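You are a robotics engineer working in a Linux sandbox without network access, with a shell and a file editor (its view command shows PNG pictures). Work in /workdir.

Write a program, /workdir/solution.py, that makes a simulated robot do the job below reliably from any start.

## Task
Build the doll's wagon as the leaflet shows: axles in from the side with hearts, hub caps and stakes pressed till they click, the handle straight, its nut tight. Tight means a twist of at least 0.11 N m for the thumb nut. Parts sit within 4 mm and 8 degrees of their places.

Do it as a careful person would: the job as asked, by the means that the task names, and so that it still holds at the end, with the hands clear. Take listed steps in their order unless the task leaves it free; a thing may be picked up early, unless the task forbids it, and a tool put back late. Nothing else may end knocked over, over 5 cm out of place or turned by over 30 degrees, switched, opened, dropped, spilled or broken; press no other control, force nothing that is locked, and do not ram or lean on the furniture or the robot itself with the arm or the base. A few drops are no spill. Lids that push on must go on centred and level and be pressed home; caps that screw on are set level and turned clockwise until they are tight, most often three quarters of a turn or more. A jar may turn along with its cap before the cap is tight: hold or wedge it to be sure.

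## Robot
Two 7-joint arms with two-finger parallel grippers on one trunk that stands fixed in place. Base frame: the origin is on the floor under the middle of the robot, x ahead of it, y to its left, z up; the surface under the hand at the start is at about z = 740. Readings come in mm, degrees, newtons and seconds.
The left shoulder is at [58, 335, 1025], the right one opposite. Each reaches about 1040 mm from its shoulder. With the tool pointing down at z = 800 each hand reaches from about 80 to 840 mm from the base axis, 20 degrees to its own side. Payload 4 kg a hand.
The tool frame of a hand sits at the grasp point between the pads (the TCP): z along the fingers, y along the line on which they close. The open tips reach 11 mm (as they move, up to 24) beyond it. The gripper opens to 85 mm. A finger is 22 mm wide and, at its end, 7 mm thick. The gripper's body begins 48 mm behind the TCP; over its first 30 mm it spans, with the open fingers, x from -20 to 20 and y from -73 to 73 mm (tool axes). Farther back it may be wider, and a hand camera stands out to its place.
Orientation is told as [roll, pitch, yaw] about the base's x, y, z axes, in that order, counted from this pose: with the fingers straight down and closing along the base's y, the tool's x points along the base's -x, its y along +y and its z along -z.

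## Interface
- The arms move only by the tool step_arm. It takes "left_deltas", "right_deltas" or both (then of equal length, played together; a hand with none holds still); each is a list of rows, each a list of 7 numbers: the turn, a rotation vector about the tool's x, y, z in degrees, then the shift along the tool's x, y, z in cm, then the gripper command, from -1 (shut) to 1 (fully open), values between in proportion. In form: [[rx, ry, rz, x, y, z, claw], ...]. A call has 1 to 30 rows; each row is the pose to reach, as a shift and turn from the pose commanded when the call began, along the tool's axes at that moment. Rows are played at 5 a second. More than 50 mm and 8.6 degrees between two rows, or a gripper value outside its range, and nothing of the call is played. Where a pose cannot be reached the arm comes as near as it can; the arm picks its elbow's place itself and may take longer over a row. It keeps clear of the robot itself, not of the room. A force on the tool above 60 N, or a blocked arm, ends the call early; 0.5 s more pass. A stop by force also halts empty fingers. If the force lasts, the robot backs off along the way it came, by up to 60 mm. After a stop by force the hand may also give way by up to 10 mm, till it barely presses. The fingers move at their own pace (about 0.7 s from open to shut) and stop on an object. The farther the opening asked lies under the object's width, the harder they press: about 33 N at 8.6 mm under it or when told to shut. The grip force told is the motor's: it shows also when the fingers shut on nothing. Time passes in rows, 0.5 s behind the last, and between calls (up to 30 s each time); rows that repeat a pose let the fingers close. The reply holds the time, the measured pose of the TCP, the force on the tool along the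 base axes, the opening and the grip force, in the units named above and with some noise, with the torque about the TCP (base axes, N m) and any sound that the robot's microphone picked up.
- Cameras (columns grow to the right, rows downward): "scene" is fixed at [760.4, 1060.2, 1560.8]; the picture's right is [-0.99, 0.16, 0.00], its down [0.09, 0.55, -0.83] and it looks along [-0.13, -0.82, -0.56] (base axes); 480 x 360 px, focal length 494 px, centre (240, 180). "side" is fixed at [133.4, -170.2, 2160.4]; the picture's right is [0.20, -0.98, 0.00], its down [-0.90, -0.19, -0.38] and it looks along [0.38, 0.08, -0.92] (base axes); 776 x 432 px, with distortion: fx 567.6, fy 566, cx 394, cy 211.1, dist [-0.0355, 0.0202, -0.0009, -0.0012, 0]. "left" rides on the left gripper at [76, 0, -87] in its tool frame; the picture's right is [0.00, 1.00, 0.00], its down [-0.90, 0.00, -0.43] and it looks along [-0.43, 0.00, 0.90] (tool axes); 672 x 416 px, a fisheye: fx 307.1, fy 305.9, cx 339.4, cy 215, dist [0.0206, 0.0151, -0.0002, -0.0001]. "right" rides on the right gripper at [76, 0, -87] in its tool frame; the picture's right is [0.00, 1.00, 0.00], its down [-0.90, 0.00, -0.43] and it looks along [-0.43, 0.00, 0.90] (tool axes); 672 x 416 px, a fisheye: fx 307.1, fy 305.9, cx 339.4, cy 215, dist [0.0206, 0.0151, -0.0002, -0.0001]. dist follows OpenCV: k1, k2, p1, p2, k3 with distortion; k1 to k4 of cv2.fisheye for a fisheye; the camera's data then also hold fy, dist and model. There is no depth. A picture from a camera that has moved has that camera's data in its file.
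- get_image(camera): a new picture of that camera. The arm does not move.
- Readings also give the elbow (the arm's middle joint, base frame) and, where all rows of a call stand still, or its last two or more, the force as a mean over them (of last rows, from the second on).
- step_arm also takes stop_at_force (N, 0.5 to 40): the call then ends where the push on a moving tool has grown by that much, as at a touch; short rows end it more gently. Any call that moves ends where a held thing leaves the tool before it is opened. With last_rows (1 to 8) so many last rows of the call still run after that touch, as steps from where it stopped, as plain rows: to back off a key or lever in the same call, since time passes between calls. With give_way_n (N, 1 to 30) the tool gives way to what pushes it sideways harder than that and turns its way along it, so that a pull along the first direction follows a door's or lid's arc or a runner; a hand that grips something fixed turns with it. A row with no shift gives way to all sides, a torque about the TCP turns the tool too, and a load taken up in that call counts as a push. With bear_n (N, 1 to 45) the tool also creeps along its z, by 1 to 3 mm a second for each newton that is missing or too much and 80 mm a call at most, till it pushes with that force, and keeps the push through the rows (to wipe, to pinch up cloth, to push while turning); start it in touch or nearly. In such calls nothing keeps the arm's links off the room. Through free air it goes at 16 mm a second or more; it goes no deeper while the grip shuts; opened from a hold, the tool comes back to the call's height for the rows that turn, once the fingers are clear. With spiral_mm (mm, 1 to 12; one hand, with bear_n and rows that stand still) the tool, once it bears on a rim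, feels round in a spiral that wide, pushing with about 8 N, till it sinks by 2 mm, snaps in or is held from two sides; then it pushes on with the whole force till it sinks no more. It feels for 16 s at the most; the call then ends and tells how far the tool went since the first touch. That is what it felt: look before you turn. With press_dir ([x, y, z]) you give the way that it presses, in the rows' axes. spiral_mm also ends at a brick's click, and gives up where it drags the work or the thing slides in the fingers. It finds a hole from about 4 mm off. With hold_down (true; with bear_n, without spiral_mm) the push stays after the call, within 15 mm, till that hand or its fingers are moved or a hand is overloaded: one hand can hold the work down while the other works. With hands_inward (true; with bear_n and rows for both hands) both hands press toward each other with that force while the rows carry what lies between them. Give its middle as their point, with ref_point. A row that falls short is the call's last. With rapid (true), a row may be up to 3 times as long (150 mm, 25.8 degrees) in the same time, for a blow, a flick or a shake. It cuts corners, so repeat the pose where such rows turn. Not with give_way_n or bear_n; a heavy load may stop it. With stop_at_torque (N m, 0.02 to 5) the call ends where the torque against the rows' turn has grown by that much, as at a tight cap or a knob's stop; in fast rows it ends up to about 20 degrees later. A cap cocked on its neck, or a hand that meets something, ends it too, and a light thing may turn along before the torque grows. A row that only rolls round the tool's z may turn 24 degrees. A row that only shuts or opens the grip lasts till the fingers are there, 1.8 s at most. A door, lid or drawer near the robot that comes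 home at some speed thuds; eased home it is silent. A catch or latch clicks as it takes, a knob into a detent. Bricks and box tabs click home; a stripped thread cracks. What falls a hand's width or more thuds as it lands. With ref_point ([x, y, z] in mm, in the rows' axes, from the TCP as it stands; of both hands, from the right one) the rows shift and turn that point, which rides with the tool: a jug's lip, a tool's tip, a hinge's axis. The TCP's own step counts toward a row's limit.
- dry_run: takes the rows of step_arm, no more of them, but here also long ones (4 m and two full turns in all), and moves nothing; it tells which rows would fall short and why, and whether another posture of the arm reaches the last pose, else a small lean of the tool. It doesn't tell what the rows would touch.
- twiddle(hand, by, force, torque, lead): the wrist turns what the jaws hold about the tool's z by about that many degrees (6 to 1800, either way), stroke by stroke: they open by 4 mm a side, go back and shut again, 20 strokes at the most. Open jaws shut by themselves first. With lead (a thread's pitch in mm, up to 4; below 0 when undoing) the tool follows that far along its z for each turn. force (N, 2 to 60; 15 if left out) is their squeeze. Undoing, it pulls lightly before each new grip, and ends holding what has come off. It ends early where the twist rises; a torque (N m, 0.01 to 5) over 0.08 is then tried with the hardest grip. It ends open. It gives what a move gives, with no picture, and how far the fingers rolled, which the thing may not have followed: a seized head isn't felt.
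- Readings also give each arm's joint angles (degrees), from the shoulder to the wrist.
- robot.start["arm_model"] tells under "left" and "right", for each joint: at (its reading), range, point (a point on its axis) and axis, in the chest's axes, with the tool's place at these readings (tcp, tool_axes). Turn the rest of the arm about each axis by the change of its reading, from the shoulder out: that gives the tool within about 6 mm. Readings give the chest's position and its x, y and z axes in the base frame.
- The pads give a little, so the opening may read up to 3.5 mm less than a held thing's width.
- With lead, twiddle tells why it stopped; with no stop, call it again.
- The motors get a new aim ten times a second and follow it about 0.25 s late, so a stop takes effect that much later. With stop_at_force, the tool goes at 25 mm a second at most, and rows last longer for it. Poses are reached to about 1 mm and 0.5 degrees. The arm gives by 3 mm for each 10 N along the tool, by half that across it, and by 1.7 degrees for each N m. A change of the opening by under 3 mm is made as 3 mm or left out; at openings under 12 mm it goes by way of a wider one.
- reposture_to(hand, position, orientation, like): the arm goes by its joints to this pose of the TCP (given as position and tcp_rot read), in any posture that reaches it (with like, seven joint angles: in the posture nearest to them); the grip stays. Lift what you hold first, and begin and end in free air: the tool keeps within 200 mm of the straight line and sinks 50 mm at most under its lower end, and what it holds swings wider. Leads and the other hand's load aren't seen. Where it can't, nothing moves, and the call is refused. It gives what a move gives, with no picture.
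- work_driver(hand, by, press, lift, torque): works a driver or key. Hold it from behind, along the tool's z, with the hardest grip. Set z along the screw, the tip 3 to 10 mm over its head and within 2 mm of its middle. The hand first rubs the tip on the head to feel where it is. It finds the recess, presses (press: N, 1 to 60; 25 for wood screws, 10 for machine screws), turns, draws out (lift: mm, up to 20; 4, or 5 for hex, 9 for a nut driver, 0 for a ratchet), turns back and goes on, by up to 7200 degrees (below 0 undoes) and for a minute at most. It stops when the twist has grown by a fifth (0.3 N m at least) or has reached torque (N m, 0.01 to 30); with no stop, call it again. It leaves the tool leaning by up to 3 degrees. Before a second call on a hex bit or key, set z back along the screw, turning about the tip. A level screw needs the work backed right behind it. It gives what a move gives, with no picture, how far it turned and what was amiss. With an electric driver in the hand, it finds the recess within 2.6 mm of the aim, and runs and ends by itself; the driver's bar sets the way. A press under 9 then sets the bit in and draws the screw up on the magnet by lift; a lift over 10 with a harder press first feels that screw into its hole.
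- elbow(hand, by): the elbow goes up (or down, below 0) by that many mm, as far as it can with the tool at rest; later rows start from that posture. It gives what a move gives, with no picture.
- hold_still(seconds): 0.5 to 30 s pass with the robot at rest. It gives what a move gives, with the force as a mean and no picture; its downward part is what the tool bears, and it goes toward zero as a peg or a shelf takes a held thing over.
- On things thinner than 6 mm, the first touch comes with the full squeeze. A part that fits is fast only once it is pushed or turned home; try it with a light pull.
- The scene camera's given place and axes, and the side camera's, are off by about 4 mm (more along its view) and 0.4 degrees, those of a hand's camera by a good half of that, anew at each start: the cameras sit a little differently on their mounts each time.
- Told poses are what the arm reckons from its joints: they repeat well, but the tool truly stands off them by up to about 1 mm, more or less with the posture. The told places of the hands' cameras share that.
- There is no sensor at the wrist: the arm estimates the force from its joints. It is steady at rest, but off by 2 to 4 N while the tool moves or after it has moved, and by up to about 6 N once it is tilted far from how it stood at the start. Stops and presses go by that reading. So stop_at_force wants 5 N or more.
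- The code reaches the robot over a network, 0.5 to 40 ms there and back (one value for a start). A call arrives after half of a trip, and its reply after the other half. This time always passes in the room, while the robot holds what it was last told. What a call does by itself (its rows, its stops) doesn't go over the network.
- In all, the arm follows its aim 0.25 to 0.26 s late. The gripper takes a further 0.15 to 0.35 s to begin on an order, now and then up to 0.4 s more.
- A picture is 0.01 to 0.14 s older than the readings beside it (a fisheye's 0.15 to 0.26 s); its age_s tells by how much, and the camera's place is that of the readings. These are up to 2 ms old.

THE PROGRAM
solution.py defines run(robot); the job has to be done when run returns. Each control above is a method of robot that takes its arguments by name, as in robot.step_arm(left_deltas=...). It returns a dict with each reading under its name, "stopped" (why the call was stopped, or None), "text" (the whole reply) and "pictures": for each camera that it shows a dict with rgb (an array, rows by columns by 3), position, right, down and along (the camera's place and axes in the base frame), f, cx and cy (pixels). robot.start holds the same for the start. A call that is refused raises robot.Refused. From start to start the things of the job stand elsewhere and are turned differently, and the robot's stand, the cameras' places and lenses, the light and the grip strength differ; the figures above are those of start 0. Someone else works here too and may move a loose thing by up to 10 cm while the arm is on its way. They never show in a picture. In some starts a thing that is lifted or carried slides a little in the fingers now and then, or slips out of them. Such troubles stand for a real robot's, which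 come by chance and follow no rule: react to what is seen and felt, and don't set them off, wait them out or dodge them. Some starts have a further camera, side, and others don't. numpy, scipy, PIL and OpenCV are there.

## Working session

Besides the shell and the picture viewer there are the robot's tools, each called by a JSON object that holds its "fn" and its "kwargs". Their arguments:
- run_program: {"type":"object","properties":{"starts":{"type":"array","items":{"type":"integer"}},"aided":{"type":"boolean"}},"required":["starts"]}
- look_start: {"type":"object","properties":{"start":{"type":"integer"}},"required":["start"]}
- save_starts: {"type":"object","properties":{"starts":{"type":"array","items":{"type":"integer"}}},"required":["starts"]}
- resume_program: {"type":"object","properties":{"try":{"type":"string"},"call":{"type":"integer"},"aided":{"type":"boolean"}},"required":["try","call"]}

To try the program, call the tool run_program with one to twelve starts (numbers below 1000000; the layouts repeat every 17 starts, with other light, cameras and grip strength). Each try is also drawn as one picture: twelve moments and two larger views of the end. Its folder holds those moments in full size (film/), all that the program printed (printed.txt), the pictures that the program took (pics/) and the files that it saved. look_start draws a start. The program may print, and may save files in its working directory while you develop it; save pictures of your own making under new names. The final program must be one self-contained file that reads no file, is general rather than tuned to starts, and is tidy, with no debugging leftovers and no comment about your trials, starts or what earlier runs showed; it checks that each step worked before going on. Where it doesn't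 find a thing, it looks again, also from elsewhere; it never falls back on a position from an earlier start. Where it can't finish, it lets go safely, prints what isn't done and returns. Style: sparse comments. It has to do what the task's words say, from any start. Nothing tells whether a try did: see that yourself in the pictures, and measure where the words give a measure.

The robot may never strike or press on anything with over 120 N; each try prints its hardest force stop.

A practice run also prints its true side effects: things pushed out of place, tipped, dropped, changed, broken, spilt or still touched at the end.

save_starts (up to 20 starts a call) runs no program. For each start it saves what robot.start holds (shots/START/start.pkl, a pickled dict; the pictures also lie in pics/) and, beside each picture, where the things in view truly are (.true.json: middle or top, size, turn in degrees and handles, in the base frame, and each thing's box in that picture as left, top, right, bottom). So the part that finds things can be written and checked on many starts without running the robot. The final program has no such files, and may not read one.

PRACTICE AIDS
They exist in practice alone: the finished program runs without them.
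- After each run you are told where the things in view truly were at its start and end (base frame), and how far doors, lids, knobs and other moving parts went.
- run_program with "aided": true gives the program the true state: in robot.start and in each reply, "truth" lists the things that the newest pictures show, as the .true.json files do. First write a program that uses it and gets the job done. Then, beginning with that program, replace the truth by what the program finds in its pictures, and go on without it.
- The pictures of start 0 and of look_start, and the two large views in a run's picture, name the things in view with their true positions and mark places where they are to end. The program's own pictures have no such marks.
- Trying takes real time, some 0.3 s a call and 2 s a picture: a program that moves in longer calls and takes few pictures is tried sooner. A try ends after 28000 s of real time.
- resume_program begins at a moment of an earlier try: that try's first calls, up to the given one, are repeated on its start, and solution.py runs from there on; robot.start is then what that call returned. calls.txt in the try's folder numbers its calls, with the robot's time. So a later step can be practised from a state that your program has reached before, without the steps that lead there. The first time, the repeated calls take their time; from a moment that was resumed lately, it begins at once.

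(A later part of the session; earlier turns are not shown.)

```bash
cd /workdir; sed -n 8,22p runs/003_start15/printed.txt; python3 - <<'E'
import pickle,cv2,numpy as np
L=pickle.load(open('/workdir/runs/003_start0/log.pkl','rb'))
print(L[0]['o']['text'])
g=[l for l in L if l['tag']=='grip']
ims=[cv2.resize(l['pic']['rgb'][200:,:,::-1],None,fx=1.3,fy=1.3) for l in g]
cv2.imwrite('v/a.png',np.vstack([np.hstack(ims[i:i+2]) for i in (0,2,4)]))
im=(255*(g[-1]['pic']['rgb'][230:,:,::-1]/255.)**.6).astype(np.uint8)
cv2.imwrite('v/b.png',cv2.resize(im,None,fx=2.8,fy=2.8,interpolation=cv2.INTER_CUBIC))
E
```

```text
right [ 560. -100. 1000.] [730.0, -227.9, 993.8] [-0.1, 0.4, 1.3] [7.9, 67.4, -39.3, 3.0, 38.6, 110.7, 171.4] 85.3 None 21.0
right [551. -80. 935.] [719.9, -208.7, 928.7] [-0.1, 0.3, 1.3] [1.3, 62.6, -41.2, 31.8, 35.8, 92.6, 159.7] 85.3 None 22.6
right [482. -80. 898.] [650.8, -210.4, 892.7] [0.0, -24.3, 1.6] [-11.4, 41.1, -41.4, 94.4, 55.3, 39.9, 124.7] 85.3 None 25.7
right [630. -80. 939.] [735.7, -207.8, 915.3] [0.3, 3.9, 1.5] [9.4, 74.2, -39.5, 2.2, 38.2, 108.0, 170.4] 85.3 None 29.3
right [ 581. -140.  930.] [704.4, -248.0, 893.5] [14.2, -7.0, 2.5] [-19.9, 58.4, -51.9, 60.5, 31.6, 67.1, 162.4] 85.3 stopped in row 5 (right hand): the arm was blocked (upper arm on something outside); the commanded pose is now the measured one 32.3
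right [581. -20. 930.] [702.2, -132.2, 880.9] [-25.9, -7.1, 2.5] [21.7, 66.1, -27.9, 35.4, 50.5, 92.1, 142.0] 85.3 None 35.3
right [588. -68. 941.] [706.8, -178.4, 898.2] [7.9, -6.0, -42.1] [-1.4, 52.9, -35.4, 59.8, 32.1, 65.6, 107.3] 85.3 None 38.7
right [600. -63. 941.] [718.4, -172.9, 901.3] [16.8, 3.8, -85.7] [-0.4, 48.1, -27.5, 67.9, 25.4, 51.9, 65.0] 85.3 None 41.9
right [600.  12. 916.] [724.0, -100.2, 870.0] [18.1, -19.8, -93.1] [26.5, 60.3, -10.8, 46.8, 37.5, 72.7, 47.3] 85.3 None 44.7
right [ 579. -101.  939.] [700.1, -212.5, 897.0] [18.8, 31.8, -123.6] [-10.5, 38.9, -24.5, 97.4, 18.9, 11.7, 29.4] 85.3 None 48.3
right [570. -80. 939.] [691.6, -191.6, 892.8] [7.4, 41.8, -173.4] [39.3, 38.7, 29.2, 104.5, -9.1, 1.4, -9.3] 85.3 None 51.5
right [ 600. -110.  939.] [718.3, -209.7, 913.8] [20.1, 20.1, -88.5] [-21.9, 50.8, -47.7, 76.2, 26.4, 42.5, 66.2] 85.3 stopped in row 13 (right hand): the arm was blocked (upper arm on something outside); the commanded pose is now the measured one 55.5
right [ 400. -300. 1050.] [700.1, -203.1, 910.8] [19.9, 17.8, -82.9] [-20.5, 48.9, -45.1, 77.9, 22.9, 43.0, 73.2] 85.3 stopped in row 3 (right hand): the arm was blocked (upper arm on something outside); the commanded pose is now the measured one 58.3
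right [ 400. -300. 1050.] [700.2, -203.1, 910.9] [19.9, 17.8, -82.9] [-20.5, 48.9, -45.1, 77.9, 22.9, 43.0, 73.2] 64.5 None 60.1
right [ 400. -300. 1050.] [700.2, -203.1, 910.9] [19.9, 17.8, -82.9] [-20.5, 48.9, -45.1, 77.9, 22.9, 43.0, 73.2] 42.1 None 62.7
time: 4.5
left_position: [350.2, 349.4, 1050.3]
left_tcp_rot: [-0.1, -0.1, 20.0]
left_ft_force: [-0.5, 0.6, 0.6]
left_mean force: [-0.44, 0.63, 0.62]
left_ft_torque: [-0.09, -0.1, -0.19]
left_grip_width: 85.2
left_finger_force: 0.1
left_joint angles: [-38.6, -0.9, -33.4, 106.6, -0.6, 74.1, 165.4]
left_elbow: [48.1, 328.9, 1445.0]
right_position: [400.3, -131.1, 1009.6]
right_tcp_rot: [0.2, 0.0, 0.1]
right_ft_force: [2.1, -0.6, -1.3]
right_mean force: [1.94, -0.59, -1.17]
right_ft_torque: [0.05, 0.45, 0.08]
right_grip_width: 85.2
right_finger_force: 0.0
right_joint angles: [-3.6, 19.3, -45.1, 96.3, 14.3, 70.2, 135.4]
right_elbow: [193.9, -346.1, 1423.1]
chest position: [-0.1, -0.2, 1024.7]
chest axes: [[1.0, 0.0, 0.0], [0.0, 1.0, 0.0], [0.0, 0.0, 1.0]]
```

View /workdir/v/a.png

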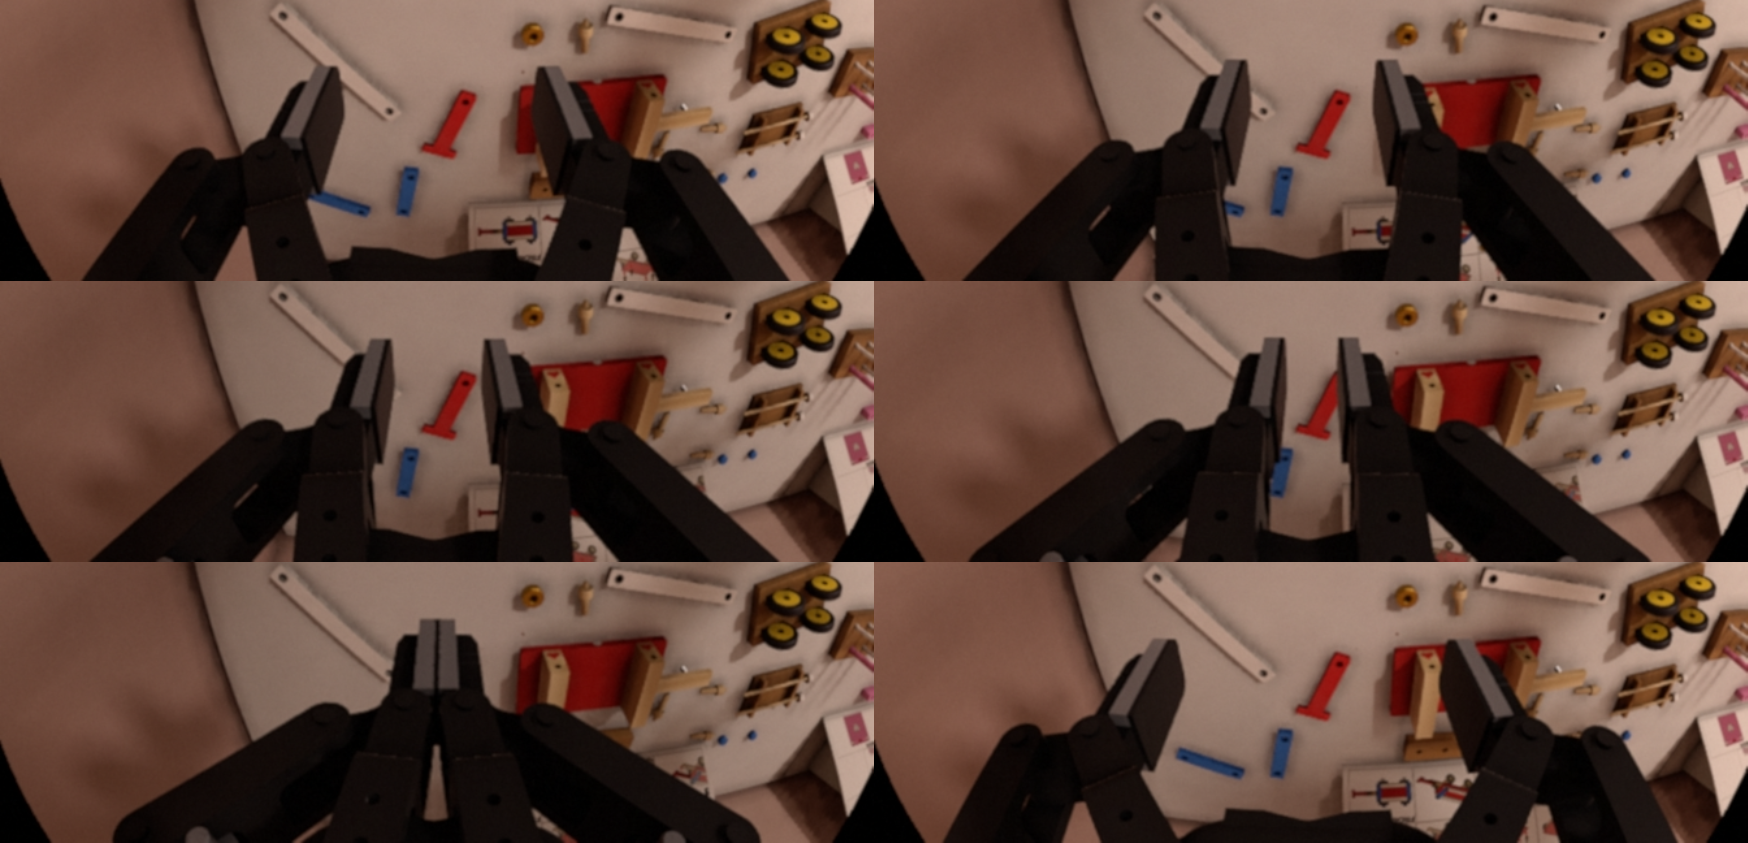

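View /workdir/v/b.png

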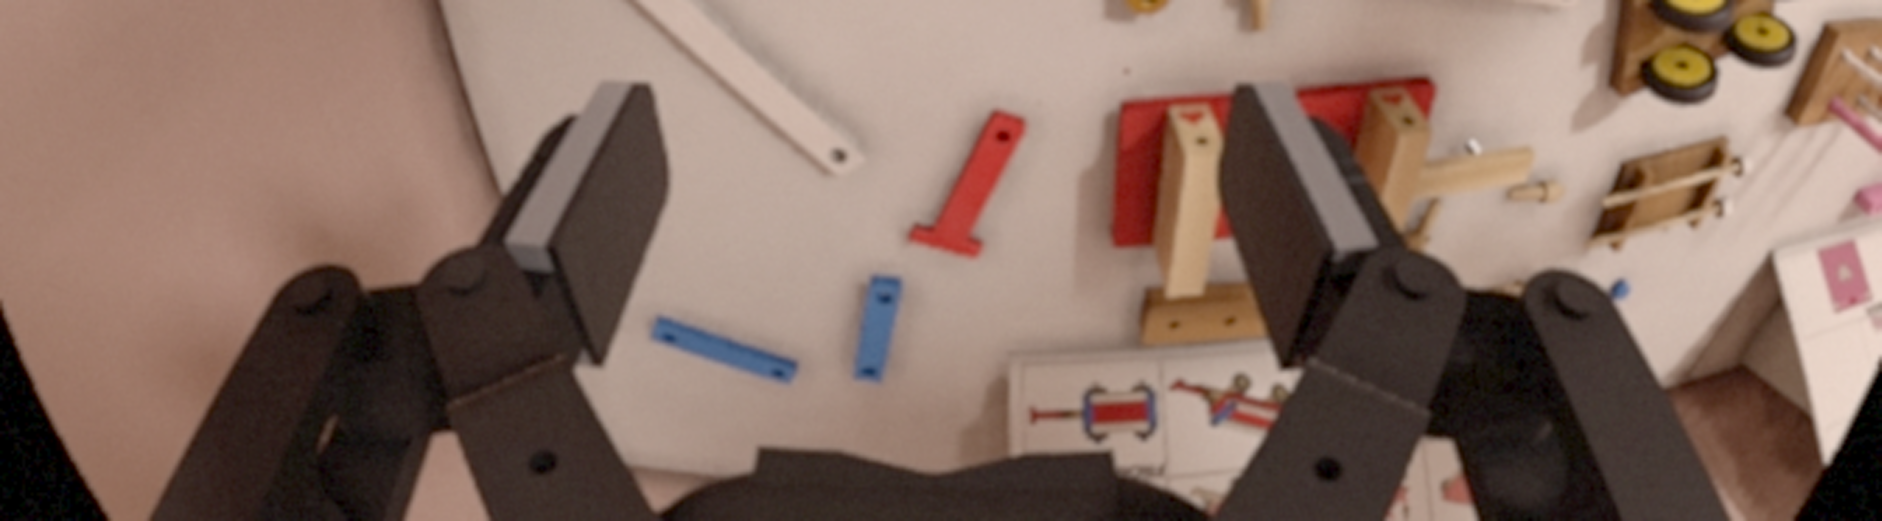

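```bash
cd /workdir; cat > dev/ba.py <<'E'
import numpy as np, cv2, pickle, sys
from scipy.spatial.transform import Rotation as Rot
from scipy.optimize import least_squares
np.set_printoptions(precision=2,suppress=True,linewidth=160)
def axes(p):
    A=np.array([p['right'],p['down'],p['along']]).T
    u,_,v=np.linalg.svd(A);return u@v
def proj_c(p,X):
    r=np.hypot(X[...,0],X[...,1])+1e-9;t=np.arctan2(r,X[...,2]);k=p['dist'];t2=t*t
    d=t*(1+t2*(k[0]+t2*(k[1]+t2*(k[2]+t2*k[3]))))/r
    return np.stack([p['f']*d*X[...,0]+p['cx'],p['fy']*d*X[...,1]+p['cy']],-1)
def rays_c(p,uv):
    x=(uv[...,0]-p['cx'])/p['f'];y=(uv[...,1]-p['cy'])/p['fy'];d=np.hypot(x,y)+1e-9;t=d.copy();k=p['dist']
    for _ in range(8):
        t2=t*t;t=d/(1+t2*(k[0]+t2*(k[1]+t2*(k[2]+t2*k[3]))))
    return np.stack([np.sin(t)*x/d,np.sin(t)*y/d,np.cos(t)],-1)
def pose(p,c):
    A=axes(p);return p['position']+A@c[:3],A@Rot.from_rotvec(c[3:6],degrees=True).as_matrix()
def ortho(p,c,z,x0,y0,nx,ny,s):
    g=np.stack(np.meshgrid(x0+s*np.arange(nx),y0+s*np.arange(ny),indexing='ij'),-1);X=np.dstack([g,np.full(g.shape[:2],z)])
    o,A=pose(p,c);uv=proj_c(p,(X-o)@A).astype(np.float32)
    return cv2.remap(p['rgb'],uv[...,0],uv[...,1],cv2.INTER_CUBIC),uv
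def holes(p):
    # dark round blobs
    g=p['rgb'].astype(np.float32)[...,0]
    bg=cv2.morphologyEx(cv2.GaussianBlur(g,(0,0),.7),cv2.MORPH_CLOSE,cv2.getStructuringElement(cv2.MORPH_ELLIPSE,(19,19)))
    d=(bg-g)/(bg+10);n,lab,st,cen=cv2.connectedComponentsWithStats((d>.35).astype(np.uint8));out=[]
    for i in range(1,n):
        x,y,w,h,a=st[i]
        if a<8 or a>300 or a<.6*w*h or max(w,h)>2.2*min(w,h) or bg[int(cen[i,1]),int(cen[i,0])]<50: continue
        m=cv2.dilate((lab==i).astype(np.uint8),np.ones((3,3)))>0;W=np.clip(d-.1,0,.45)*m
        yy,xx=np.nonzero(m);out.append([(W[m]*xx).sum()/W.sum(),(W[m]*yy).sum()/W.sum()])
    return np.array(out).reshape(-1,2)
def tri(O,D):
    M=np.eye(3)-D[:,:,None]*D[:,None,:];return np.linalg.solve(M.sum(0),np.einsum('nij,nj->i',M,O))
def calib(P,verbose=True):
    H=[holes(p) for p in P];c=np.zeros(6)
    for gate in (7,4,2):
        PO=[pose(p,c) for p in P];D=[rays_c(p,h)@A.T for p,h,(o,A) in zip(P,H,PO)]
        cand=[]
        for i in range(len(P)):
            for j in range(i):
                for a in D[i]:
                    for b in D[j]:
                        if a@b>.985: continue
                        X=tri(np.array([PO[i][0],PO[j][0]]),np.array([a,b]))
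                        if 735<X[2]<800 and np.linalg.norm(np.cross(X-PO[i][0],a))<gate/2: cand.append(X)
        cand=np.array(cand)
        E=np.stack([np.linalg.norm(proj_c(p,(cand-o)@A)[:,None]-h[None],axis=2).min(1) if len(h) else np.full(len(cand),99) for p,h,(o,A) in zip(P,H,PO)],1)
        sc=np.clip(1-(E/gate)**2,0,1).sum(1);tr=[];used=[]
        for k in np.argsort(-sc):
            if sc[k]<4: break
            if any(np.linalg.norm(cand[k]-u)<20 for u in used): continue
            used.append(cand[k]);t=[]
            for i,(p,h,(o,A)) in enumerate(zip(P,H,PO)):
                if E[k,i]<gate: t.append((i,np.linalg.norm(proj_c(p,(cand[k]-o)@A)-h,axis=1).argmin()))
            tr.append(t)
        def res(c,full=False):
            PO=[pose(p,c) for p in P];r=[];Xs=[]
            for t in tr:
                X=tri(np.array([PO[i][0] for i,_ in t]),np.array([PO[i][1]@rays_c(P[i],H[i][k]) for i,k in t]));Xs.append(X)
                for i,k in t: r.append(proj_c(P[i],(X-PO[i][0])@PO[i][1])-H[i][k])
            return (np.array(r),np.array(Xs)) if full else np.ravel(r)
        s=least_squares(res,c,loss='soft_l1',f_scale=.3);c=s.x
    r,Xs=res(c,True)
    if verbose: print('c',c,'sd',np.sqrt(np.diag(np.linalg.inv(s.jac.T@s.jac)))*.3,'rms',r.std(),len(r));print(Xs[np.argsort(Xs[:,2])].T)
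    return c
if __name__=='__main__':
    out={}
    for s in (0,4,9,15):
        L=pickle.load(open(f'/workdir/runs/003_start{s}/log.pkl','rb'))
        for h in ('right','left'):
            if (s,h)==(15,'right'): continue
            print(s,h);out[s,h]=calib([l['pic'] for l in L if l['hand']==h and l['tag'] in('cal','survey')])
    pickle.dump(out,open('/workdir/dev/cal.pkl','wb'))
E
time python3 dev/ba.py
```

```text
0 right
c [ 2.4   0.45 -2.86  0.07 -0.22 -0.03] sd [0.15 0.19 0.19 0.03 0.02 0.02] rms 0.18060394763972573 160
[[ 789.19  792.19  652.81  585.84  600.17  468.93  493.48  652.88  491.96  745.28  745.17  744.89  744.92  694.08  645.93]
 [ 204.55  281.27  124.13 -268.64 -363.59  -95.21   76.89  208.33 -195.91 -146.09 -106.01  -65.99  -25.9   337.09  108.62]
 [ 746.43  746.61  748.33  749.49  750.08  750.66  751.08  753.03  754.15  760.4   760.48  760.69  760.7   760.89  772.39]]
0 left
c [ 2.11 -0.1  -2.58 -0.19  0.13  0.05] sd [0.17 0.19 0.27 0.03 0.02 0.03] rms 0.3330532106816187 124
[[ 793.15  788.81  585.17  468.06  492.61  653.46  739.22  744.65  744.41  744.24  744.15  552.41  588.16  738.11]
 [ 282.05  205.54 -267.92  -94.79   77.66  209.64  616.95 -145.87  -65.52  -25.22 -104.92  455.03  439.13  630.84]
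 [ 743.47  744.92  747.75  748.96  749.44  751.84  753.21  758.48  758.87  759.2   759.4   762.07  762.72  769.77]]
4 right
c [ 0.18 -0.34 -2.49  0.05  0.03 -0.05] sd [0.15 0.21 0.21 0.03 0.02 0.02] rms 0.260702366405647 153
[[ 434.98  587.39  402.36  462.26  661.89  513.23  489.96  665.11  704.85  743.54  743.7   743.55  743.39  541.57]
 [  74.47  121.26 -124.53 -183.81 -303.86 -568.68 -329.88 -483.44  237.03  -67.19 -147.25 -107.21  -27.08  257.86]
 [ 745.44  745.67  747.39  750.04  751.05  751.16  751.2   751.57  753.98  760.93  760.95  761.03  761.09  774.75]]
4 left
c [ 0.91  1.43  3.32  0.23  0.07 -0.14] sd [0.21 0.27 0.3  0.04 0.03 0.03] rms 0.33981411272797674 95
[[ 588.56  437.64  743.41  464.22  492.08  708.78  772.01  744.7   744.94  744.67  588.24  543.13  510.11]
 [ 120.13   73.12  113.84 -184.3  -330.35  238.16  221.87  -27.92 -107.8   -67.73  434.86  255.94  328.57]
 [ 744.27  744.55  748.7   749.55  750.09  750.71  753.57  760.36  760.48  760.55  763.34  774.22  774.6 ]]
9 right
c [ 2.15  0.79 -0.16 -0.17  0.23  0.05] sd [0.16 0.22 0.24 0.03 0.02 0.02] rms 0.25750774365684076 140
[[ 420.64  669.25  478.    507.26  680.9   651.27  667.74  563.93  659.48  668.02  744.42  744.47  744.37  744.5   711.68]
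 [ 127.92 -267.07 -490.6  -442.35 -442.22 -480.65  117.55 -313.01  208.27  240.51  -78.03 -157.94 -117.92 -197.85  242.46]
 [ 745.67  749.69  750.39  750.67  750.82  750.96  751.38  754.34  756.96  759.81  760.74  760.78  760.79  760.8   760.96]]
9 left
c [ 1.03  0.76  1.74 -0.09 -0.05 -0.04] sd [0.36 0.39 0.41 0.06 0.06 0.05] rms 0.43012870682986953 63
[[ 418.91  860.32  866.77  723.16  658.83  712.88  743.45  667.04  595.31]
 [ 128.69  177.98 -418.36  235.82  210.66  140.02  -77.47  136.46  197.27]
 [ 744.72  745.73  746.66  754.66  755.82  757.26  759.98  761.83  774.84]]
15 left
c [ 1.43 -0.41 -3.58  0.12  0.4  -0.  ] sd [0.18 0.2  0.2  0.03 0.03 0.02] rms 0.3150632841662915 160
[[751.12 435.95 565.36 411.06 478.56 528.73 370.66 650.52 653.6  700.48 744.4  744.57 744.4  744.24 601.08 585.38 820.06]
 [222.69 204.6  247.14 182.45 131.44 -77.48  -4.82 281.2  302.52 404.92  74.1   -6.01  34.08 -45.81 530.07  82.11 212.49]
 [745.21 745.68 745.8  745.91 749.37 750.43 750.75 752.25 759.66 759.94 759.95 760.23 760.26 760.65 761.93 784.39 789.39]]
real	0m30.724s
user	0m30.644s
sys	0m0.260s
```

```bash
cd /workdir; cat > dev/fing.py <<'E'
import sys; sys.path.insert(0,'/workdir/dev')
from ba import *
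from scipy.ndimage import map_coordinates
cal=pickle.load(open('/workdir/dev/cal.pkl','rb'))
R0=np.diag([-1.,1,-1])
D={}
for (s,h),c in cal.items():
    L=[l for l in pickle.load(open(f'/workdir/runs/003_start{s}/log.pkl','rb')) if l['hand']==h and l['tag']!='grip']
    T=[]
    for l in L:
        R=Rot.from_euler('xyz',l['o'][h+'_tcp_rot'],degrees=True).as_matrix()@R0;p=np.array(l['o'][h+'_position'])
        T.append([*(R.T@(l['pic']['position']-p)),*(R.T@axes(l['pic'])).ravel()])
    T=np.array(T);m=T.mean(0)
    if __name__=='__main__': print(s,h,m.round(4).tolist(),T.std(0).max(),l['pic']['f'],l['pic']['fy'],l['pic']['cx'],l['pic']['dist'].tolist(),l['o'][h+'_grip_width'])
    A=m[3:].reshape(3,3)
    p=dict(L[0]['pic'],position=m[:3],right=A[:,0],down=A[:,1],along=A[:,2])
    p['stack']=np.array([l['pic']['rgb'] for l in L])
    p['rgb']=np.percentile(p['stack'],70,axis=0)
    D[s,h]=(p,c)
if __name__=='__main__':
    p,c=D[0,'right'];o,A=pose(p,c)
    def back(u,v,x):
        d=A@rays_c(p,np.array([u/2.8-.32,v/2.8+230-.32]));return o+d*(x-o[0])/d[0]
    for n,u,v,x in [('tip out',603,83,11),('tip in',650,85,11),('tip far',668,187,-11),('far base',601,362,-11),('outer edge',575,120,11),('r tip in',1237,85,11),('r tip out',1282,83,11),('r far',1218,187,-11),('r far base',1285,362,-11),
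      ('knuckle out',275,295,13.5),('knuckle out',152,515,13.5),('r',1612,295,13.5),('r',1728,515,13.5),('inner',582,390,-13.5),('inner',655,512,-13.5),('inner',582,390,19.5),('inner',655,512,19.5),('palm',760,450,14),('palm',1110,452,14),('palm',760,450,-14),('palm',1110,452,-14)]:
        print(n,back(u,v,x))
E
python3 dev/fing.py
```

```text
0 right [75.6965, 0.1883, -88.1856, 0.0009, -0.9032, -0.4292, 1.0, 0.0004, 0.0012, -0.0009, -0.4292, 0.9032] 0.45545512664257226 307.1 305.9 339.4 [0.0206, 0.0151, -0.0002, -0.0001] 85.2
0 left [75.8612, 0.6659, -87.676, 0.0007, -0.9028, -0.4301, 1.0, -0.0, 0.0018, -0.0016, -0.4301, 0.9028] 0.631632380003274 307.1 305.9 339.4 [0.0206, 0.0151, -0.0002, -0.0001] 85.2
4 right [75.8861, -0.3005, -88.3286, -0.0016, -0.9029, -0.4298, 1.0, -0.0014, -0.0007, 0.0, -0.4298, 0.9029] 0.3950716245841494 307.1 305.9 339.4 [0.0206, 0.0151, -0.0002, -0.0001] 85.1
4 left [75.4199, -0.7973, -87.6355, -0.0015, -0.9029, -0.4299, 1.0, -0.0014, -0.0004, -0.0002, -0.4299, 0.9029] 0.9659929349486891 307.1 305.9 339.4 [0.0206, 0.0151, -0.0002, -0.0001] 85.1
9 right [76.016, 0.1247, -88.0799, -0.0004, -0.9027, -0.4303, 1.0, -0.0004, -0.0002, 0.0, -0.4303, 0.9027] 0.28850477458592055 307.1 305.9 339.4 [0.0206, 0.0151, -0.0002, -0.0001] 85.3
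9 left [76.3082, -0.048, -87.5523, -0.0006, -0.9026, -0.4305, 1.0, -0.0006, -0.0001, -0.0002, -0.4305, 0.9026] 0.638166300317064 307.1 305.9 339.4 [0.0206, 0.0151, -0.0002, -0.0001] 85.3
15 left [75.5208, 0.8017, -87.6842, 0.0003, -0.9032, -0.4293, 1.0, 0.0004, -0.0003, 0.0004, -0.4293, 0.9032] 0.8497829109888168 307.1 305.9 339.4 [0.0206, 0.0151, -0.0002, -0.0001] 85.3
tip out [ 11.   -47.38   5.72]
tip in [ 11.   -40.07   5.65]
tip far [-11.   -42.44   9.23]
far base [-11.   -42.1  -26.37]
outer edge [ 11.   -48.18  -3.48]
r tip in [11.   42.35  5.96]
r tip out [11.   49.27  6.1 ]
r far [-11.    44.28   9.65]
r far base [-11.    44.64 -25.85]
knuckle out [ 13.5  -70.55 -43.15]
knuckle out [ 13.5  -67.01 -71.51]
r [ 13.5   73.3  -42.34]
r [ 13.5   69.51 -70.3 ]
inner [-13.5  -44.51 -29.45]
inner [-13.5  -30.57 -45.49]
inner [ 19.5  -27.25 -52.  ]
inner [ 19.5  -18.41 -62.16]
palm [ 14.   -13.07 -52.53]
palm [ 14.    15.29 -52.44]
palm [-14.   -20.08 -35.31]
palm [-14.    20.98 -35.18]
```

```bash
cd /workdir; cat > /tmp/a.py <<'E'
import sys; sys.path.insert(0,'/workdir/dev')
from ba import *
R0=np.diag([-1.,1,-1])
C=np.array([[0,1,0],[-.9029,0,-.4298],[-.4298,0,.9029]]).T
for s,h in ((4,'left'),(0,'right')):
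    L=[l for l in pickle.load(open(f'/workdir/runs/003_start{s}/log.pkl','rb')) if l['hand']==h]
    for l in L[:19]:
        R=Rot.from_euler('xyz',l['o'][h+'_tcp_rot'],degrees=True).as_matrix()@R0;p=np.array(l['o'][h+'_position'])
        e=R.T@(l['pic']['position']-p)-[76,0,-87]
        print(p,l['o'][h+'_tcp_rot'],e,R@e,Rot.from_matrix(R.T@axes(l['pic'])@C.T).as_rotvec(degrees=True),l['o'][h+'_ft_force'])
for s in range(0,17,3):
  d=pickle.load(open(f'/workdir/shots/{s}/start.pkl','rb'))
  for h in ('left','right'):
    R=Rot.from_euler('xyz',d[h+'_tcp_rot'],degrees=True).as_matrix()@R0;p=np.array(d[h+'_position']);pic=d['pictures'][h]
    print(s,h,R.T@(pic['position']-p),pic['f'],pic['cx'])
E
python3 /tmp/a.py
```

```text
[ 399.6  130.  1010.4] [0.1, 0.1, 0.2] [-1.54 -0.99 -0.77] [ 1.55 -0.98  0.77] [0.02 0.02 0.13] [1.2, 0.2, -0.9]
[ 580.   130.2 1009.9] [0.0, 0.1, 0.2] [-1.44 -1.04 -0.87] [ 1.45 -1.04  0.87] [-0.06 -0.    0.1 ] [0.4, -0.5, 0.3]
[ 703.7  130.2 1009.7] [-0.2, 0.0, 0.2] [-1.   -0.84 -0.8 ] [ 1.   -0.84  0.8 ] [-0.03 -0.01  0.12] [-0.7, 1.0, -0.2]
[ 704.1  330.2 1009.7] [-0.2, -0.1, 0.2] [-1.35 -1.15 -0.83] [ 1.35 -1.14  0.83] [-0.05  0.06  0.14] [0.0, -0.6, -1.4]
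[ 544.   330.2 1009.1] [-0.1, -0.1, 0.1] [-1.25 -0.92 -0.73] [ 1.25 -0.92  0.73] [0.04 0.06 0.06] [1.2, -0.7, -1.2]
[ 364.2  330.2 1008.2] [-0.1, -0.1, 0.1] [-1.35 -1.12 -0.73] [ 1.35 -1.12  0.73] [ 0.04 -0.01  0.07] [0.5, -0.6, -0.5]
[516.  120.3 934.4] [-0.1, -0.1, 0.1] [-1.35 -0.82 -0.53] [ 1.35 -0.82  0.53] [0.04 0.03 0.06] [0.5, 0.0, -0.9]
[446.2 119.9 896.5] [-0.2, -25.0, 0.3] [-1.67 -0.76 -0.4 ] [ 1.35 -0.75  1.07] [0.06 0.05 0.12] [1.1, -1.6, 0.1]
[594.2 119.4 938.5] [0.0, 24.4, -0.1] [-0.7  -0.46 -1.06] [ 1.07 -0.46  0.67] [-0.    0.03  0.07] [1.5, -0.2, 0.0]
[544.7  60.5 930.1] [19.9, 9.8, 0.0] [-1.12 -0.79 -1.3 ] [ 1.27 -1.19  0.75] [-0.01 -0.06  0.09] [-0.4, 0.3, -0.7]
[544.8 180.  929.5] [-20.2, 9.7, 0.1] [-1.   -1.21 -0.29] [ 1.11 -1.03  0.51] [-0.04  0.07  0.03] [-0.3, -0.4, -1.1]
[551.6 107.8 940.2] [-0.2, 9.9, 44.8] [-0.09 -1.65 -0.85] [ 1.32 -1.    0.83] [-0.09 -0.03  0.06] [-0.6, 0.7, -0.4]
[564.2 102.4 939.9] [0.0, 9.8, 90.0] [ 0.57 -0.7  -0.24] [ 0.7  -0.52  0.33] [-0.02 -0.06  0.08] [0.0, -0.8, 0.0]
[564.2  28.1 915.6] [0.0, -15.0, 90.0] [ 0.61 -0.8  -0.72] [ 0.8  -0.77  0.53] [ 0.01 -0.04  0.12] [-0.2, -1.3, -0.7]
[543.3 141.3 938.3] [0.0, 25.1, 134.9] [ 1.29 -0.27 -0.14] [ 0.97 -0.59  0.68] [-0.06 -0.1   0.03] [1.2, -1.9, -0.9]
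[534.3 120.5 938.1] [0.3, 25.2, -180.0] [ 0.74  1.06 -0.45] [ 0.48 -1.06  0.72] [-0.03 -0.03  0.08] [1.9, -0.6, 0.1]
[563.8 150.9 938.5] [-0.1, 25.0, 90.1] [ 0.81 -1.09 -0.1 ] [ 1.1  -0.69  0.43] [-0.05 -0.05  0.08] [0.3, -1.6, 1.1]
[ 400.3 -131.1 1009.6] [0.2, 0.0, 0.1] [-0.6   0.24 -1.3 ] [0.6  0.24 1.3 ] [-0.13 -0.   -0.08] [2.1, -0.6, -1.3]
[ 579.7 -130.4 1009.9] [0.2, 0.0, 0.1] [-0.6   0.14 -1.2 ] [0.6  0.14 1.2 ] [-0.12 -0.   -0.08] [-0.7, 0.7, -1.0]
[ 704.1 -130.6 1009.8] [0.2, -0.1, 0.1] [-0.45  0.14 -1.23] [0.45 0.14 1.23] [-0.14 -0.01 -0.1 ] [-0.2, 0.1, -0.2]
[ 704.4 -400.8 1009.7] [0.0, -0.2, 0.0] [-0.61 -0.1  -1.26] [ 0.6  -0.1   1.27] [-0.15  0.05 -0.08] [0.2, 0.6, 1.7]
[ 544.3 -400.4 1008.4] [0.0, -0.2, 0.0] [-0.61 -0.1  -1.36] [ 0.6  -0.1   1.37] [-0.16  0.06 -0.07] [0.9, -0.1, 0.1]
[ 364.4 -400.9 1008.5] [0.0, -0.2, 0.0] [-0.61  0.   -1.26] [0.6  0.   1.27] [-0.15  0.06 -0.08] [1.3, 0.1, -0.3]
[515.4 -80.3 934. ] [0.1, -0.2, 0.0] [-0.61  0.05 -1.26] [0.6  0.05 1.27] [-0.08  0.07 -0.08] [-0.7, -0.3, 0.1]
[446.5 -80.7 896.5] [-0.1, -25.1, 0.0] [-1.23  0.25 -1.14] [0.63 0.25 1.55] [-0.13  0.   -0.01] [-0.2, -1.9, -1.9]
[593.5 -81.6 939.9] [0.8, 23.1, -0.2] [-0.01  0.3  -0.94] [0.38 0.29 0.87] [-0.12  0.04 -0.09] [0.2, 0.6, 0.2]
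[ 544.8 -140.5  929.9] [20.0, 10.0, -0.2] [-0.47  0.79 -0.87] [0.65 0.44 0.99] [-0.09  0.06 -0.06] [1.7, 0.3, -0.7]
[545.  -20.9 929.6] [-20.0, 9.8, 0.0] [-0.46 -0.12 -1.34] [0.68 0.34 1.2 ] [-0.12 -0.04 -0.06] [-0.1, 0.1, 0.7]
[551.5 -68.2 940. ] [0.3, 9.8, -44.9] [-0.15  0.57 -1.48] [0.68 0.11 1.43] [ 0.02  0.08 -0.05] [0.1, 1.6, -0.7]
[564.6 -63.5 939.7] [0.1, 10.3, -89.8] [ 0.3   0.46 -1.18] [0.46 0.08 1.21] [ 0.04  0.1  -0.02] [-0.4, -0.1, -1.1]
[564.1  11.7 916. ] [0.2, -15.0, -90.2] [-0.25  0.47 -1.21] [0.47 0.07 1.24] [ 0.02  0.1  -0.02] [-0.3, -1.4, 0.8]
[ 543.1 -101.8  938. ] [0.2, 25.1, -134.9] [ 0.64  0.29 -1.11] [ 0.29 -0.12  1.28] [0.17 0.05 0.03] [0.4, -0.2, -2.1]
[534.2 -81.1 938.8] [0.2, 25.4, -179.9] [ 0.23 -0.34 -0.79] [-0.14  0.34  0.81] [ 0.15 -0.12  0.02] [-0.7, -2.4, -1.5]
[ 564.4 -110.8  938.6] [0.2, 25.0, -90.1] [ 0.33  0.15 -1.21] [ 0.15 -0.21  1.23] [ 0.08  0.14 -0.04] [-0.1, -0.5, 0.2]
[ 364.2 -300.2 1048.9] [-0.1, -0.2, 0.2] [-0.61  0.31 -1.06] [0.6  0.31 1.07] [-0.13  0.02 -0.03] [-0.1, 0.5, -1.4]
[ 364.2 -300.2 1048.9] [-0.1, -0.2, 0.2] [-0.61  0.31 -1.06] [0.6  0.31 1.07] [-0.13  0.02 -0.03] [0.0, 0.5, -1.5]
0 left [ 76.3    1.23 -87.6 ] 307.1 339.4
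0 right [ 75.3   -0.06 -88.2 ] 307.1 339.4
3 left [ 76.55   0.55 -87.47] 307.1 339.4
3 right [ 75.61   0.33 -87.94] 307.1 339.4
6 left [ 75.8    1.03 -87.4 ] 307.1 339.4
6 right [ 75.15  -0.1  -87.93] 307.1 339.4
9 left [ 76.7   -0.37 -87.6 ] 307.1 339.4
9 right [ 76.1    0.27 -88.  ] 307.1 339.4
12 left [ 75.6  -1.  -87.3] 307.1 339.4
12 right [ 75.95  -0.4  -87.83] 307.1 339.4
15 left [ 76.     1.43 -87.6 ] 307.1 339.4
15 right [ 75.35   0.   -88.33] 307.1 339.4
```

```bash
cd /workdir; cat > /tmp/a.py <<'E'
import sys; sys.path.insert(0,'/workdir/dev')
from ba import *
R0=np.diag([-1.,1,-1])
C=np.array([[0,1,0],[-.9029,0,-.4298],[-.4298,0,.9029]]).T
out={}
for s,h in ((0,'right'),(0,'left'),(4,'right'),(4,'left'),(9,'right'),(9,'left'),(15,'left')):
    L=[l for l in pickle.load(open(f'/workdir/runs/003_start{s}/log.pkl','rb')) if l['hand']==h and l['tag']!='grip']
    P=[]
    for l in L:
        R=Rot.from_euler('xyz',l['o'][h+'_tcp_rot'],degrees=True).as_matrix()@R0;p=np.array(l['o'][h+'_position'])
        A=R@C
        P.append(dict(l['pic'],position=p+R@[76,0,-87],right=A[:,0],down=A[:,1],along=A[:,2]))
    print(s,h);out[s,h]=calib(P)
pickle.dump(out,open('/workdir/dev/cal2.pkl','wb'))
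E
python3 /tmp/a.py
```

```text
0 right
c [ 1.91  0.77 -2.67  0.04 -0.13 -0.07] sd [0.17 0.2  0.2  0.03 0.03 0.02] rms 0.21607389091790993 155
[[ 789.71  792.77  653.09  585.93  600.26  468.93  493.44  653.06  491.96  694.25  745.29  745.08  745.39  745.02]
 [ 204.09  280.96  123.43 -269.73 -364.63  -96.23   75.88  207.32 -196.93  336.1  -107.03  -26.89 -147.13  -67.01]
 [ 744.38  744.54  746.48  748.41  749.18  749.31  749.51  751.42  752.89  759.35  759.37  759.37  759.38  759.5 ]]
0 left
c [ 1.85  0.46 -2.35 -0.16  0.19  0.03] sd [0.18 0.21 0.29 0.03 0.02 0.03] rms 0.30127148574890883 117
[[ 793.63  789.49  585.78  468.91  493.56  654.3   740.27  745.3   744.93  744.84  744.78  588.82  739.18]
 [ 280.2   203.8  -270.27  -96.19   76.04  207.95  615.34 -147.17  -66.91  -26.64 -106.25  434.97  629.46]
 [ 743.22  744.48  747.4   748.97  749.11  751.2   751.85  758.73  759.26  759.29  759.63  763.95  768.2 ]]
4 right
c [-0.06 -0.09 -2.1   0.02  0.05  0.01] sd [0.16 0.22 0.22 0.03 0.02 0.02] rms 0.31241215219981755 154
[[ 435.25  587.67  402.99  462.86  514.07  662.64  490.7   665.8   705.05  744.08  743.88  743.88  743.65  541.76]
 [  74.77  121.64 -124.31 -183.39 -568.13 -303.12 -329.45 -482.82  237.42 -146.59  -66.6  -106.59  -26.53  258.56]
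 [ 744.    744.49  745.59  748.46  749.42  749.46  749.49  749.92  752.72  759.8   759.8   759.92  760.05  773.44]]
4 left
c [ 0.98  1.68  2.76  0.18  0.04 -0.03] sd [0.2  0.25 0.3  0.04 0.03 0.03] rms 0.3469765054251829 95
[[ 436.61  587.81  743.04  463.16  491.02  708.02  771.42  744.4   744.07  744.03  587.57  542.22  509.16]
 [  74.05  121.11  114.62 -183.63 -329.28  239.35  222.85 -107.46  -27.31  -67.19  435.63  257.32  330.07]
 [ 743.66  743.89  748.08  748.88  749.91  750.61  753.25  759.77  760.03  760.11  763.44  773.93  774.34]]
9 right
c [ 1.86  0.77  0.01 -0.23  0.23  0.09] sd [0.17 0.21 0.26 0.03 0.02 0.02] rms 0.28211541487187913 140
[[ 420.83  669.36  478.03  507.28  680.95  651.34  668.09  564.07  659.55  668.12  744.86  744.78  744.86  744.83  711.75]
 [ 127.53 -267.68 -490.91 -442.72 -442.76 -481.17  117.35 -313.58  207.65  239.94  -78.52 -118.47 -158.55 -198.5   241.7 ]
 [ 744.41  748.35  749.38  749.64  749.71  749.74  749.83  753.07  756.02  758.79  759.18  759.25  759.28  759.33  760.1 ]]
9 left
c [ 0.63  1.47  1.94 -0.09 -0.   -0.04] sd [0.34 0.39 0.39 0.06 0.05 0.05] rms 0.3970851657772687 62
[[ 420.24  860.95  866.84  724.49  659.26  713.57  743.88  667.92  596.2 ]
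 [ 129.02  178.47 -415.65  235.81  210.81  140.3   -76.38  136.92  197.5 ]
 [ 744.44  745.57  746.76  753.87  756.16  757.35  760.41  761.59  774.54]]
15 left
c [ 1.54 -0.19 -3.4   0.09  0.36  0.04] sd [0.18 0.21 0.22 0.03 0.03 0.02] rms 0.3140462172219711 160
[[436.69 752.01 566.24 411.65 479.16 529.14 371.06 651.46 654.68 744.99 701.49 744.97 745.05 744.73 602.5  585.98 820.85]
 [203.77 221.39 246.06 181.62 130.44 -78.7   -5.74 280.23 301.68  72.77 403.8   32.72  -7.36 -47.22 529.82  80.86 210.89]
 [744.51 744.81 744.85 744.86 748.48 749.43 749.65 751.43 758.87 759.52 759.66 759.77 759.79 760.07 761.19 783.72 789.08]]
```

```bash
cd /workdir; cat > dev/meas.py <<'E'
import sys,json; sys.path.insert(0,'/workdir/dev')
from ba import *
cal=pickle.load(open('/workdir/dev/cal.pkl','rb'))
def load(f):
    p={k:(np.array(v) if isinstance(v,list) else v) for k,v in json.load(open(f+'.json')).items()};p['rgb']=cv2.imread(f+'.png');return p
def plane(p,c,O,U,V,ru,rv,s,step=10):
    u=np.arange(ru[0],ru[1],1/s);v=np.arange(rv[0],rv[1],1/s)
    X=np.array(O)+u[None,:,None]*np.array(U)+v[:,None,None]*np.array(V)
    o,A=pose(p,c);uv=proj_c(p,(X-o)@A).astype(np.float32)
    im=cv2.remap(p['rgb'],uv[...,0],uv[...,1],cv2.INTER_CUBIC)
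    im=np.clip(im*1.25,0,255).astype(np.uint8);ov=im.copy()
    for a in range(int(np.ceil(ru[0]/step))*step,ru[1],step):
        x=int(round((a-ru[0])*s));cv2.line(ov,(x,0),(x,im.shape[0]),(0,255,0),1);cv2.putText(im,str(a),(x+1,10),0,.35,(0,90,0),1)
    for a in range(int(np.ceil(rv[0]/step))*step,rv[1],step):
        y=int(round((a-rv[0])*s));cv2.line(ov,(0,y),(im.shape[1],y),(0,255,0),1);cv2.putText(im,str(a),(1,y-1),0,.35,(0,90,0),1)
    return cv2.addWeighted(im,.7,ov,.3,0)
def sheet(ims,f):
    w=max(i.shape[1] for i in ims);cv2.imwrite(f,np.vstack([cv2.copyMakeBorder(i,0,4,0,w-i.shape[1],0) for i in ims]))
if __name__=='__main__':
    P='/workdir/runs/002_start0/pics/';c=cal[0,'right']
    a=np.radians(93);ex=np.array([np.cos(a),np.sin(a),0]);ey=np.array([np.sin(a),-np.cos(a),0]);ez=np.array([0,0,1.])
    O=np.array([614,-65,740.])-36*ex
    sheet([plane(load(P+'015_right'),c,O-55*ey,ex,-ez,(-110,180),(-65,5),6),plane(load(P+'017_right'),c,O-12*ey,ex,-ez,(-110,180),(-65,5),6),plane(load(P+'017_right'),c,O,ex,-ez,(-110,180),(-45,5),6),plane(load(P+'019_right'),c,O+56*ez,ex,ey,(-110,180),(-65,-20),6)],'/workdir/v/a.png')
E
python3 dev/meas.py
```

```text
(no output)
```

View /workdir/v/a.png

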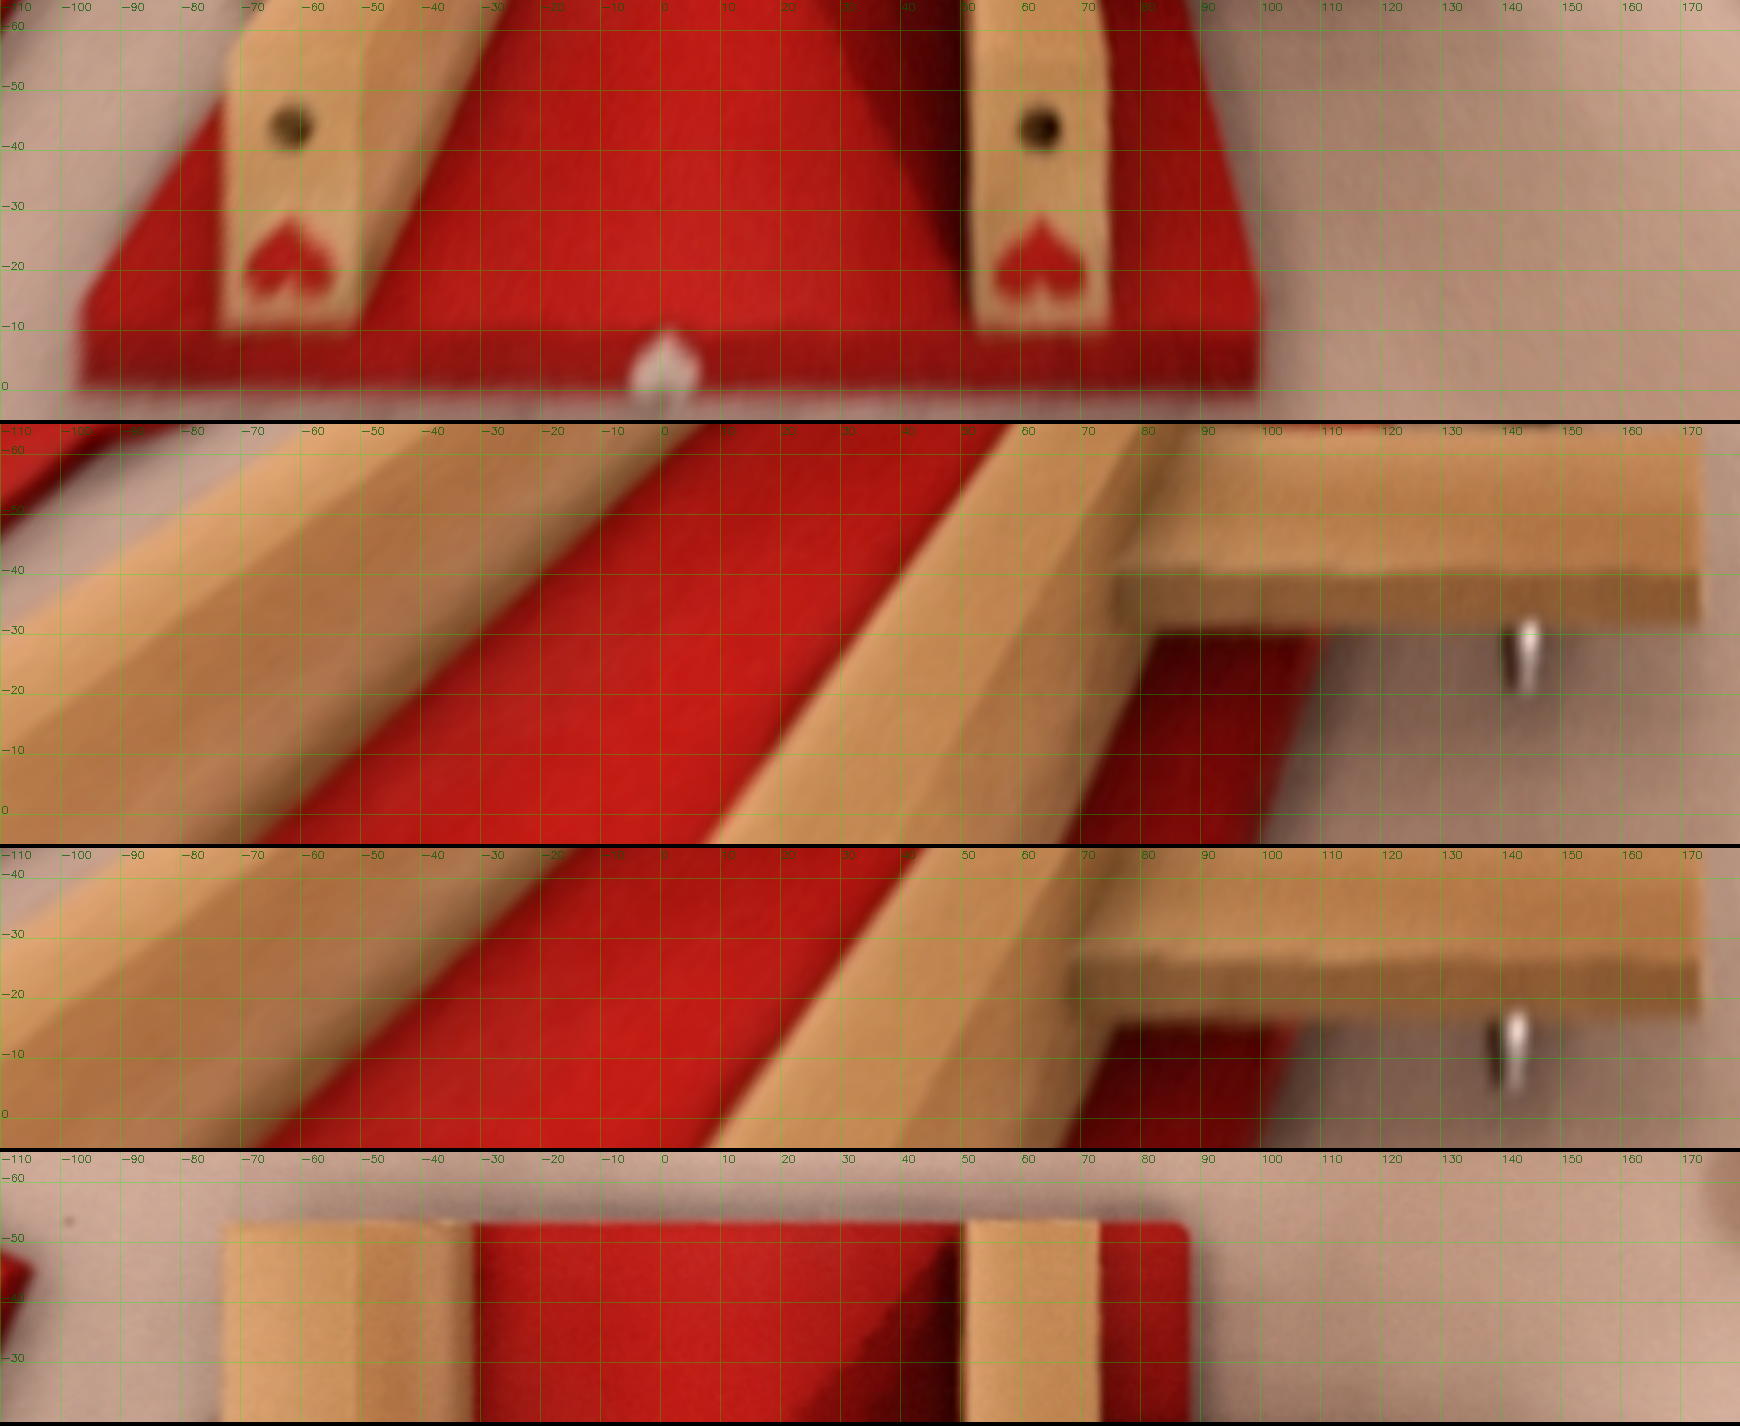

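```bash
cd /workdir; cat > /tmp/a.py <<'E'
import sys; sys.path.insert(0,'/workdir/dev')
from meas import *
ims=[]
for s in (0,15):
    L=[l for l in pickle.load(open(f'/workdir/runs/003_start{s}/log.pkl','rb')) if l['tag']=='survey']
    best=None
    for l in L:
        p=l['pic'];c=cal.get((s,l['hand']),np.zeros(6))
        u=np.arange(750,-800,-1.);v=np.arange(1050,150,-1.)
        X=np.dstack([np.tile(v[:,None],(1,len(u))),np.tile(u,(len(v),1)),np.full((len(v),len(u)),742.)])
        o,A=pose(p,c);uv=proj_c(p,(X-o)@A).astype(np.float32)
        im=cv2.remap(p['rgb'][...,::-1].copy(),uv[...,0],uv[...,1],cv2.INTER_CUBIC)
        d=np.linalg.norm(X-o,axis=2);ok=(uv[...,1]>2)&((uv[...,1]<250)|((abs(uv[...,0]-339)<90)&(uv[...,1]<380)))&(np.hypot(uv[...,0]-339,uv[...,1]-215)<320)
        d[~ok]=1e9
        if best is None: best=np.full(d.shape,1e8);M=np.zeros_like(im)
        m=d<best;M[m]=im[m];best[m]=d[m]
    M=np.clip(M*1.3,0,255).astype(np.uint8)
    for y in range(-700,800,100): cv2.putText(M,str(y),(750-y-15,890),0,.45,(0,255,0),1);cv2.line(M,(750-y,860),(750-y,875),(0,255,0))
    for x in range(200,1050,100): cv2.putText(M,str(x),(0,1050-x),0,.45,(0,255,0),1);cv2.line(M,(30,1050-x),(50,1050-x),(0,255,0))
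    ims.append(M)
cv2.imwrite('v/a.png',np.vstack(ims))
E
python3 /tmp/a.py
```

```text
(no output)
```

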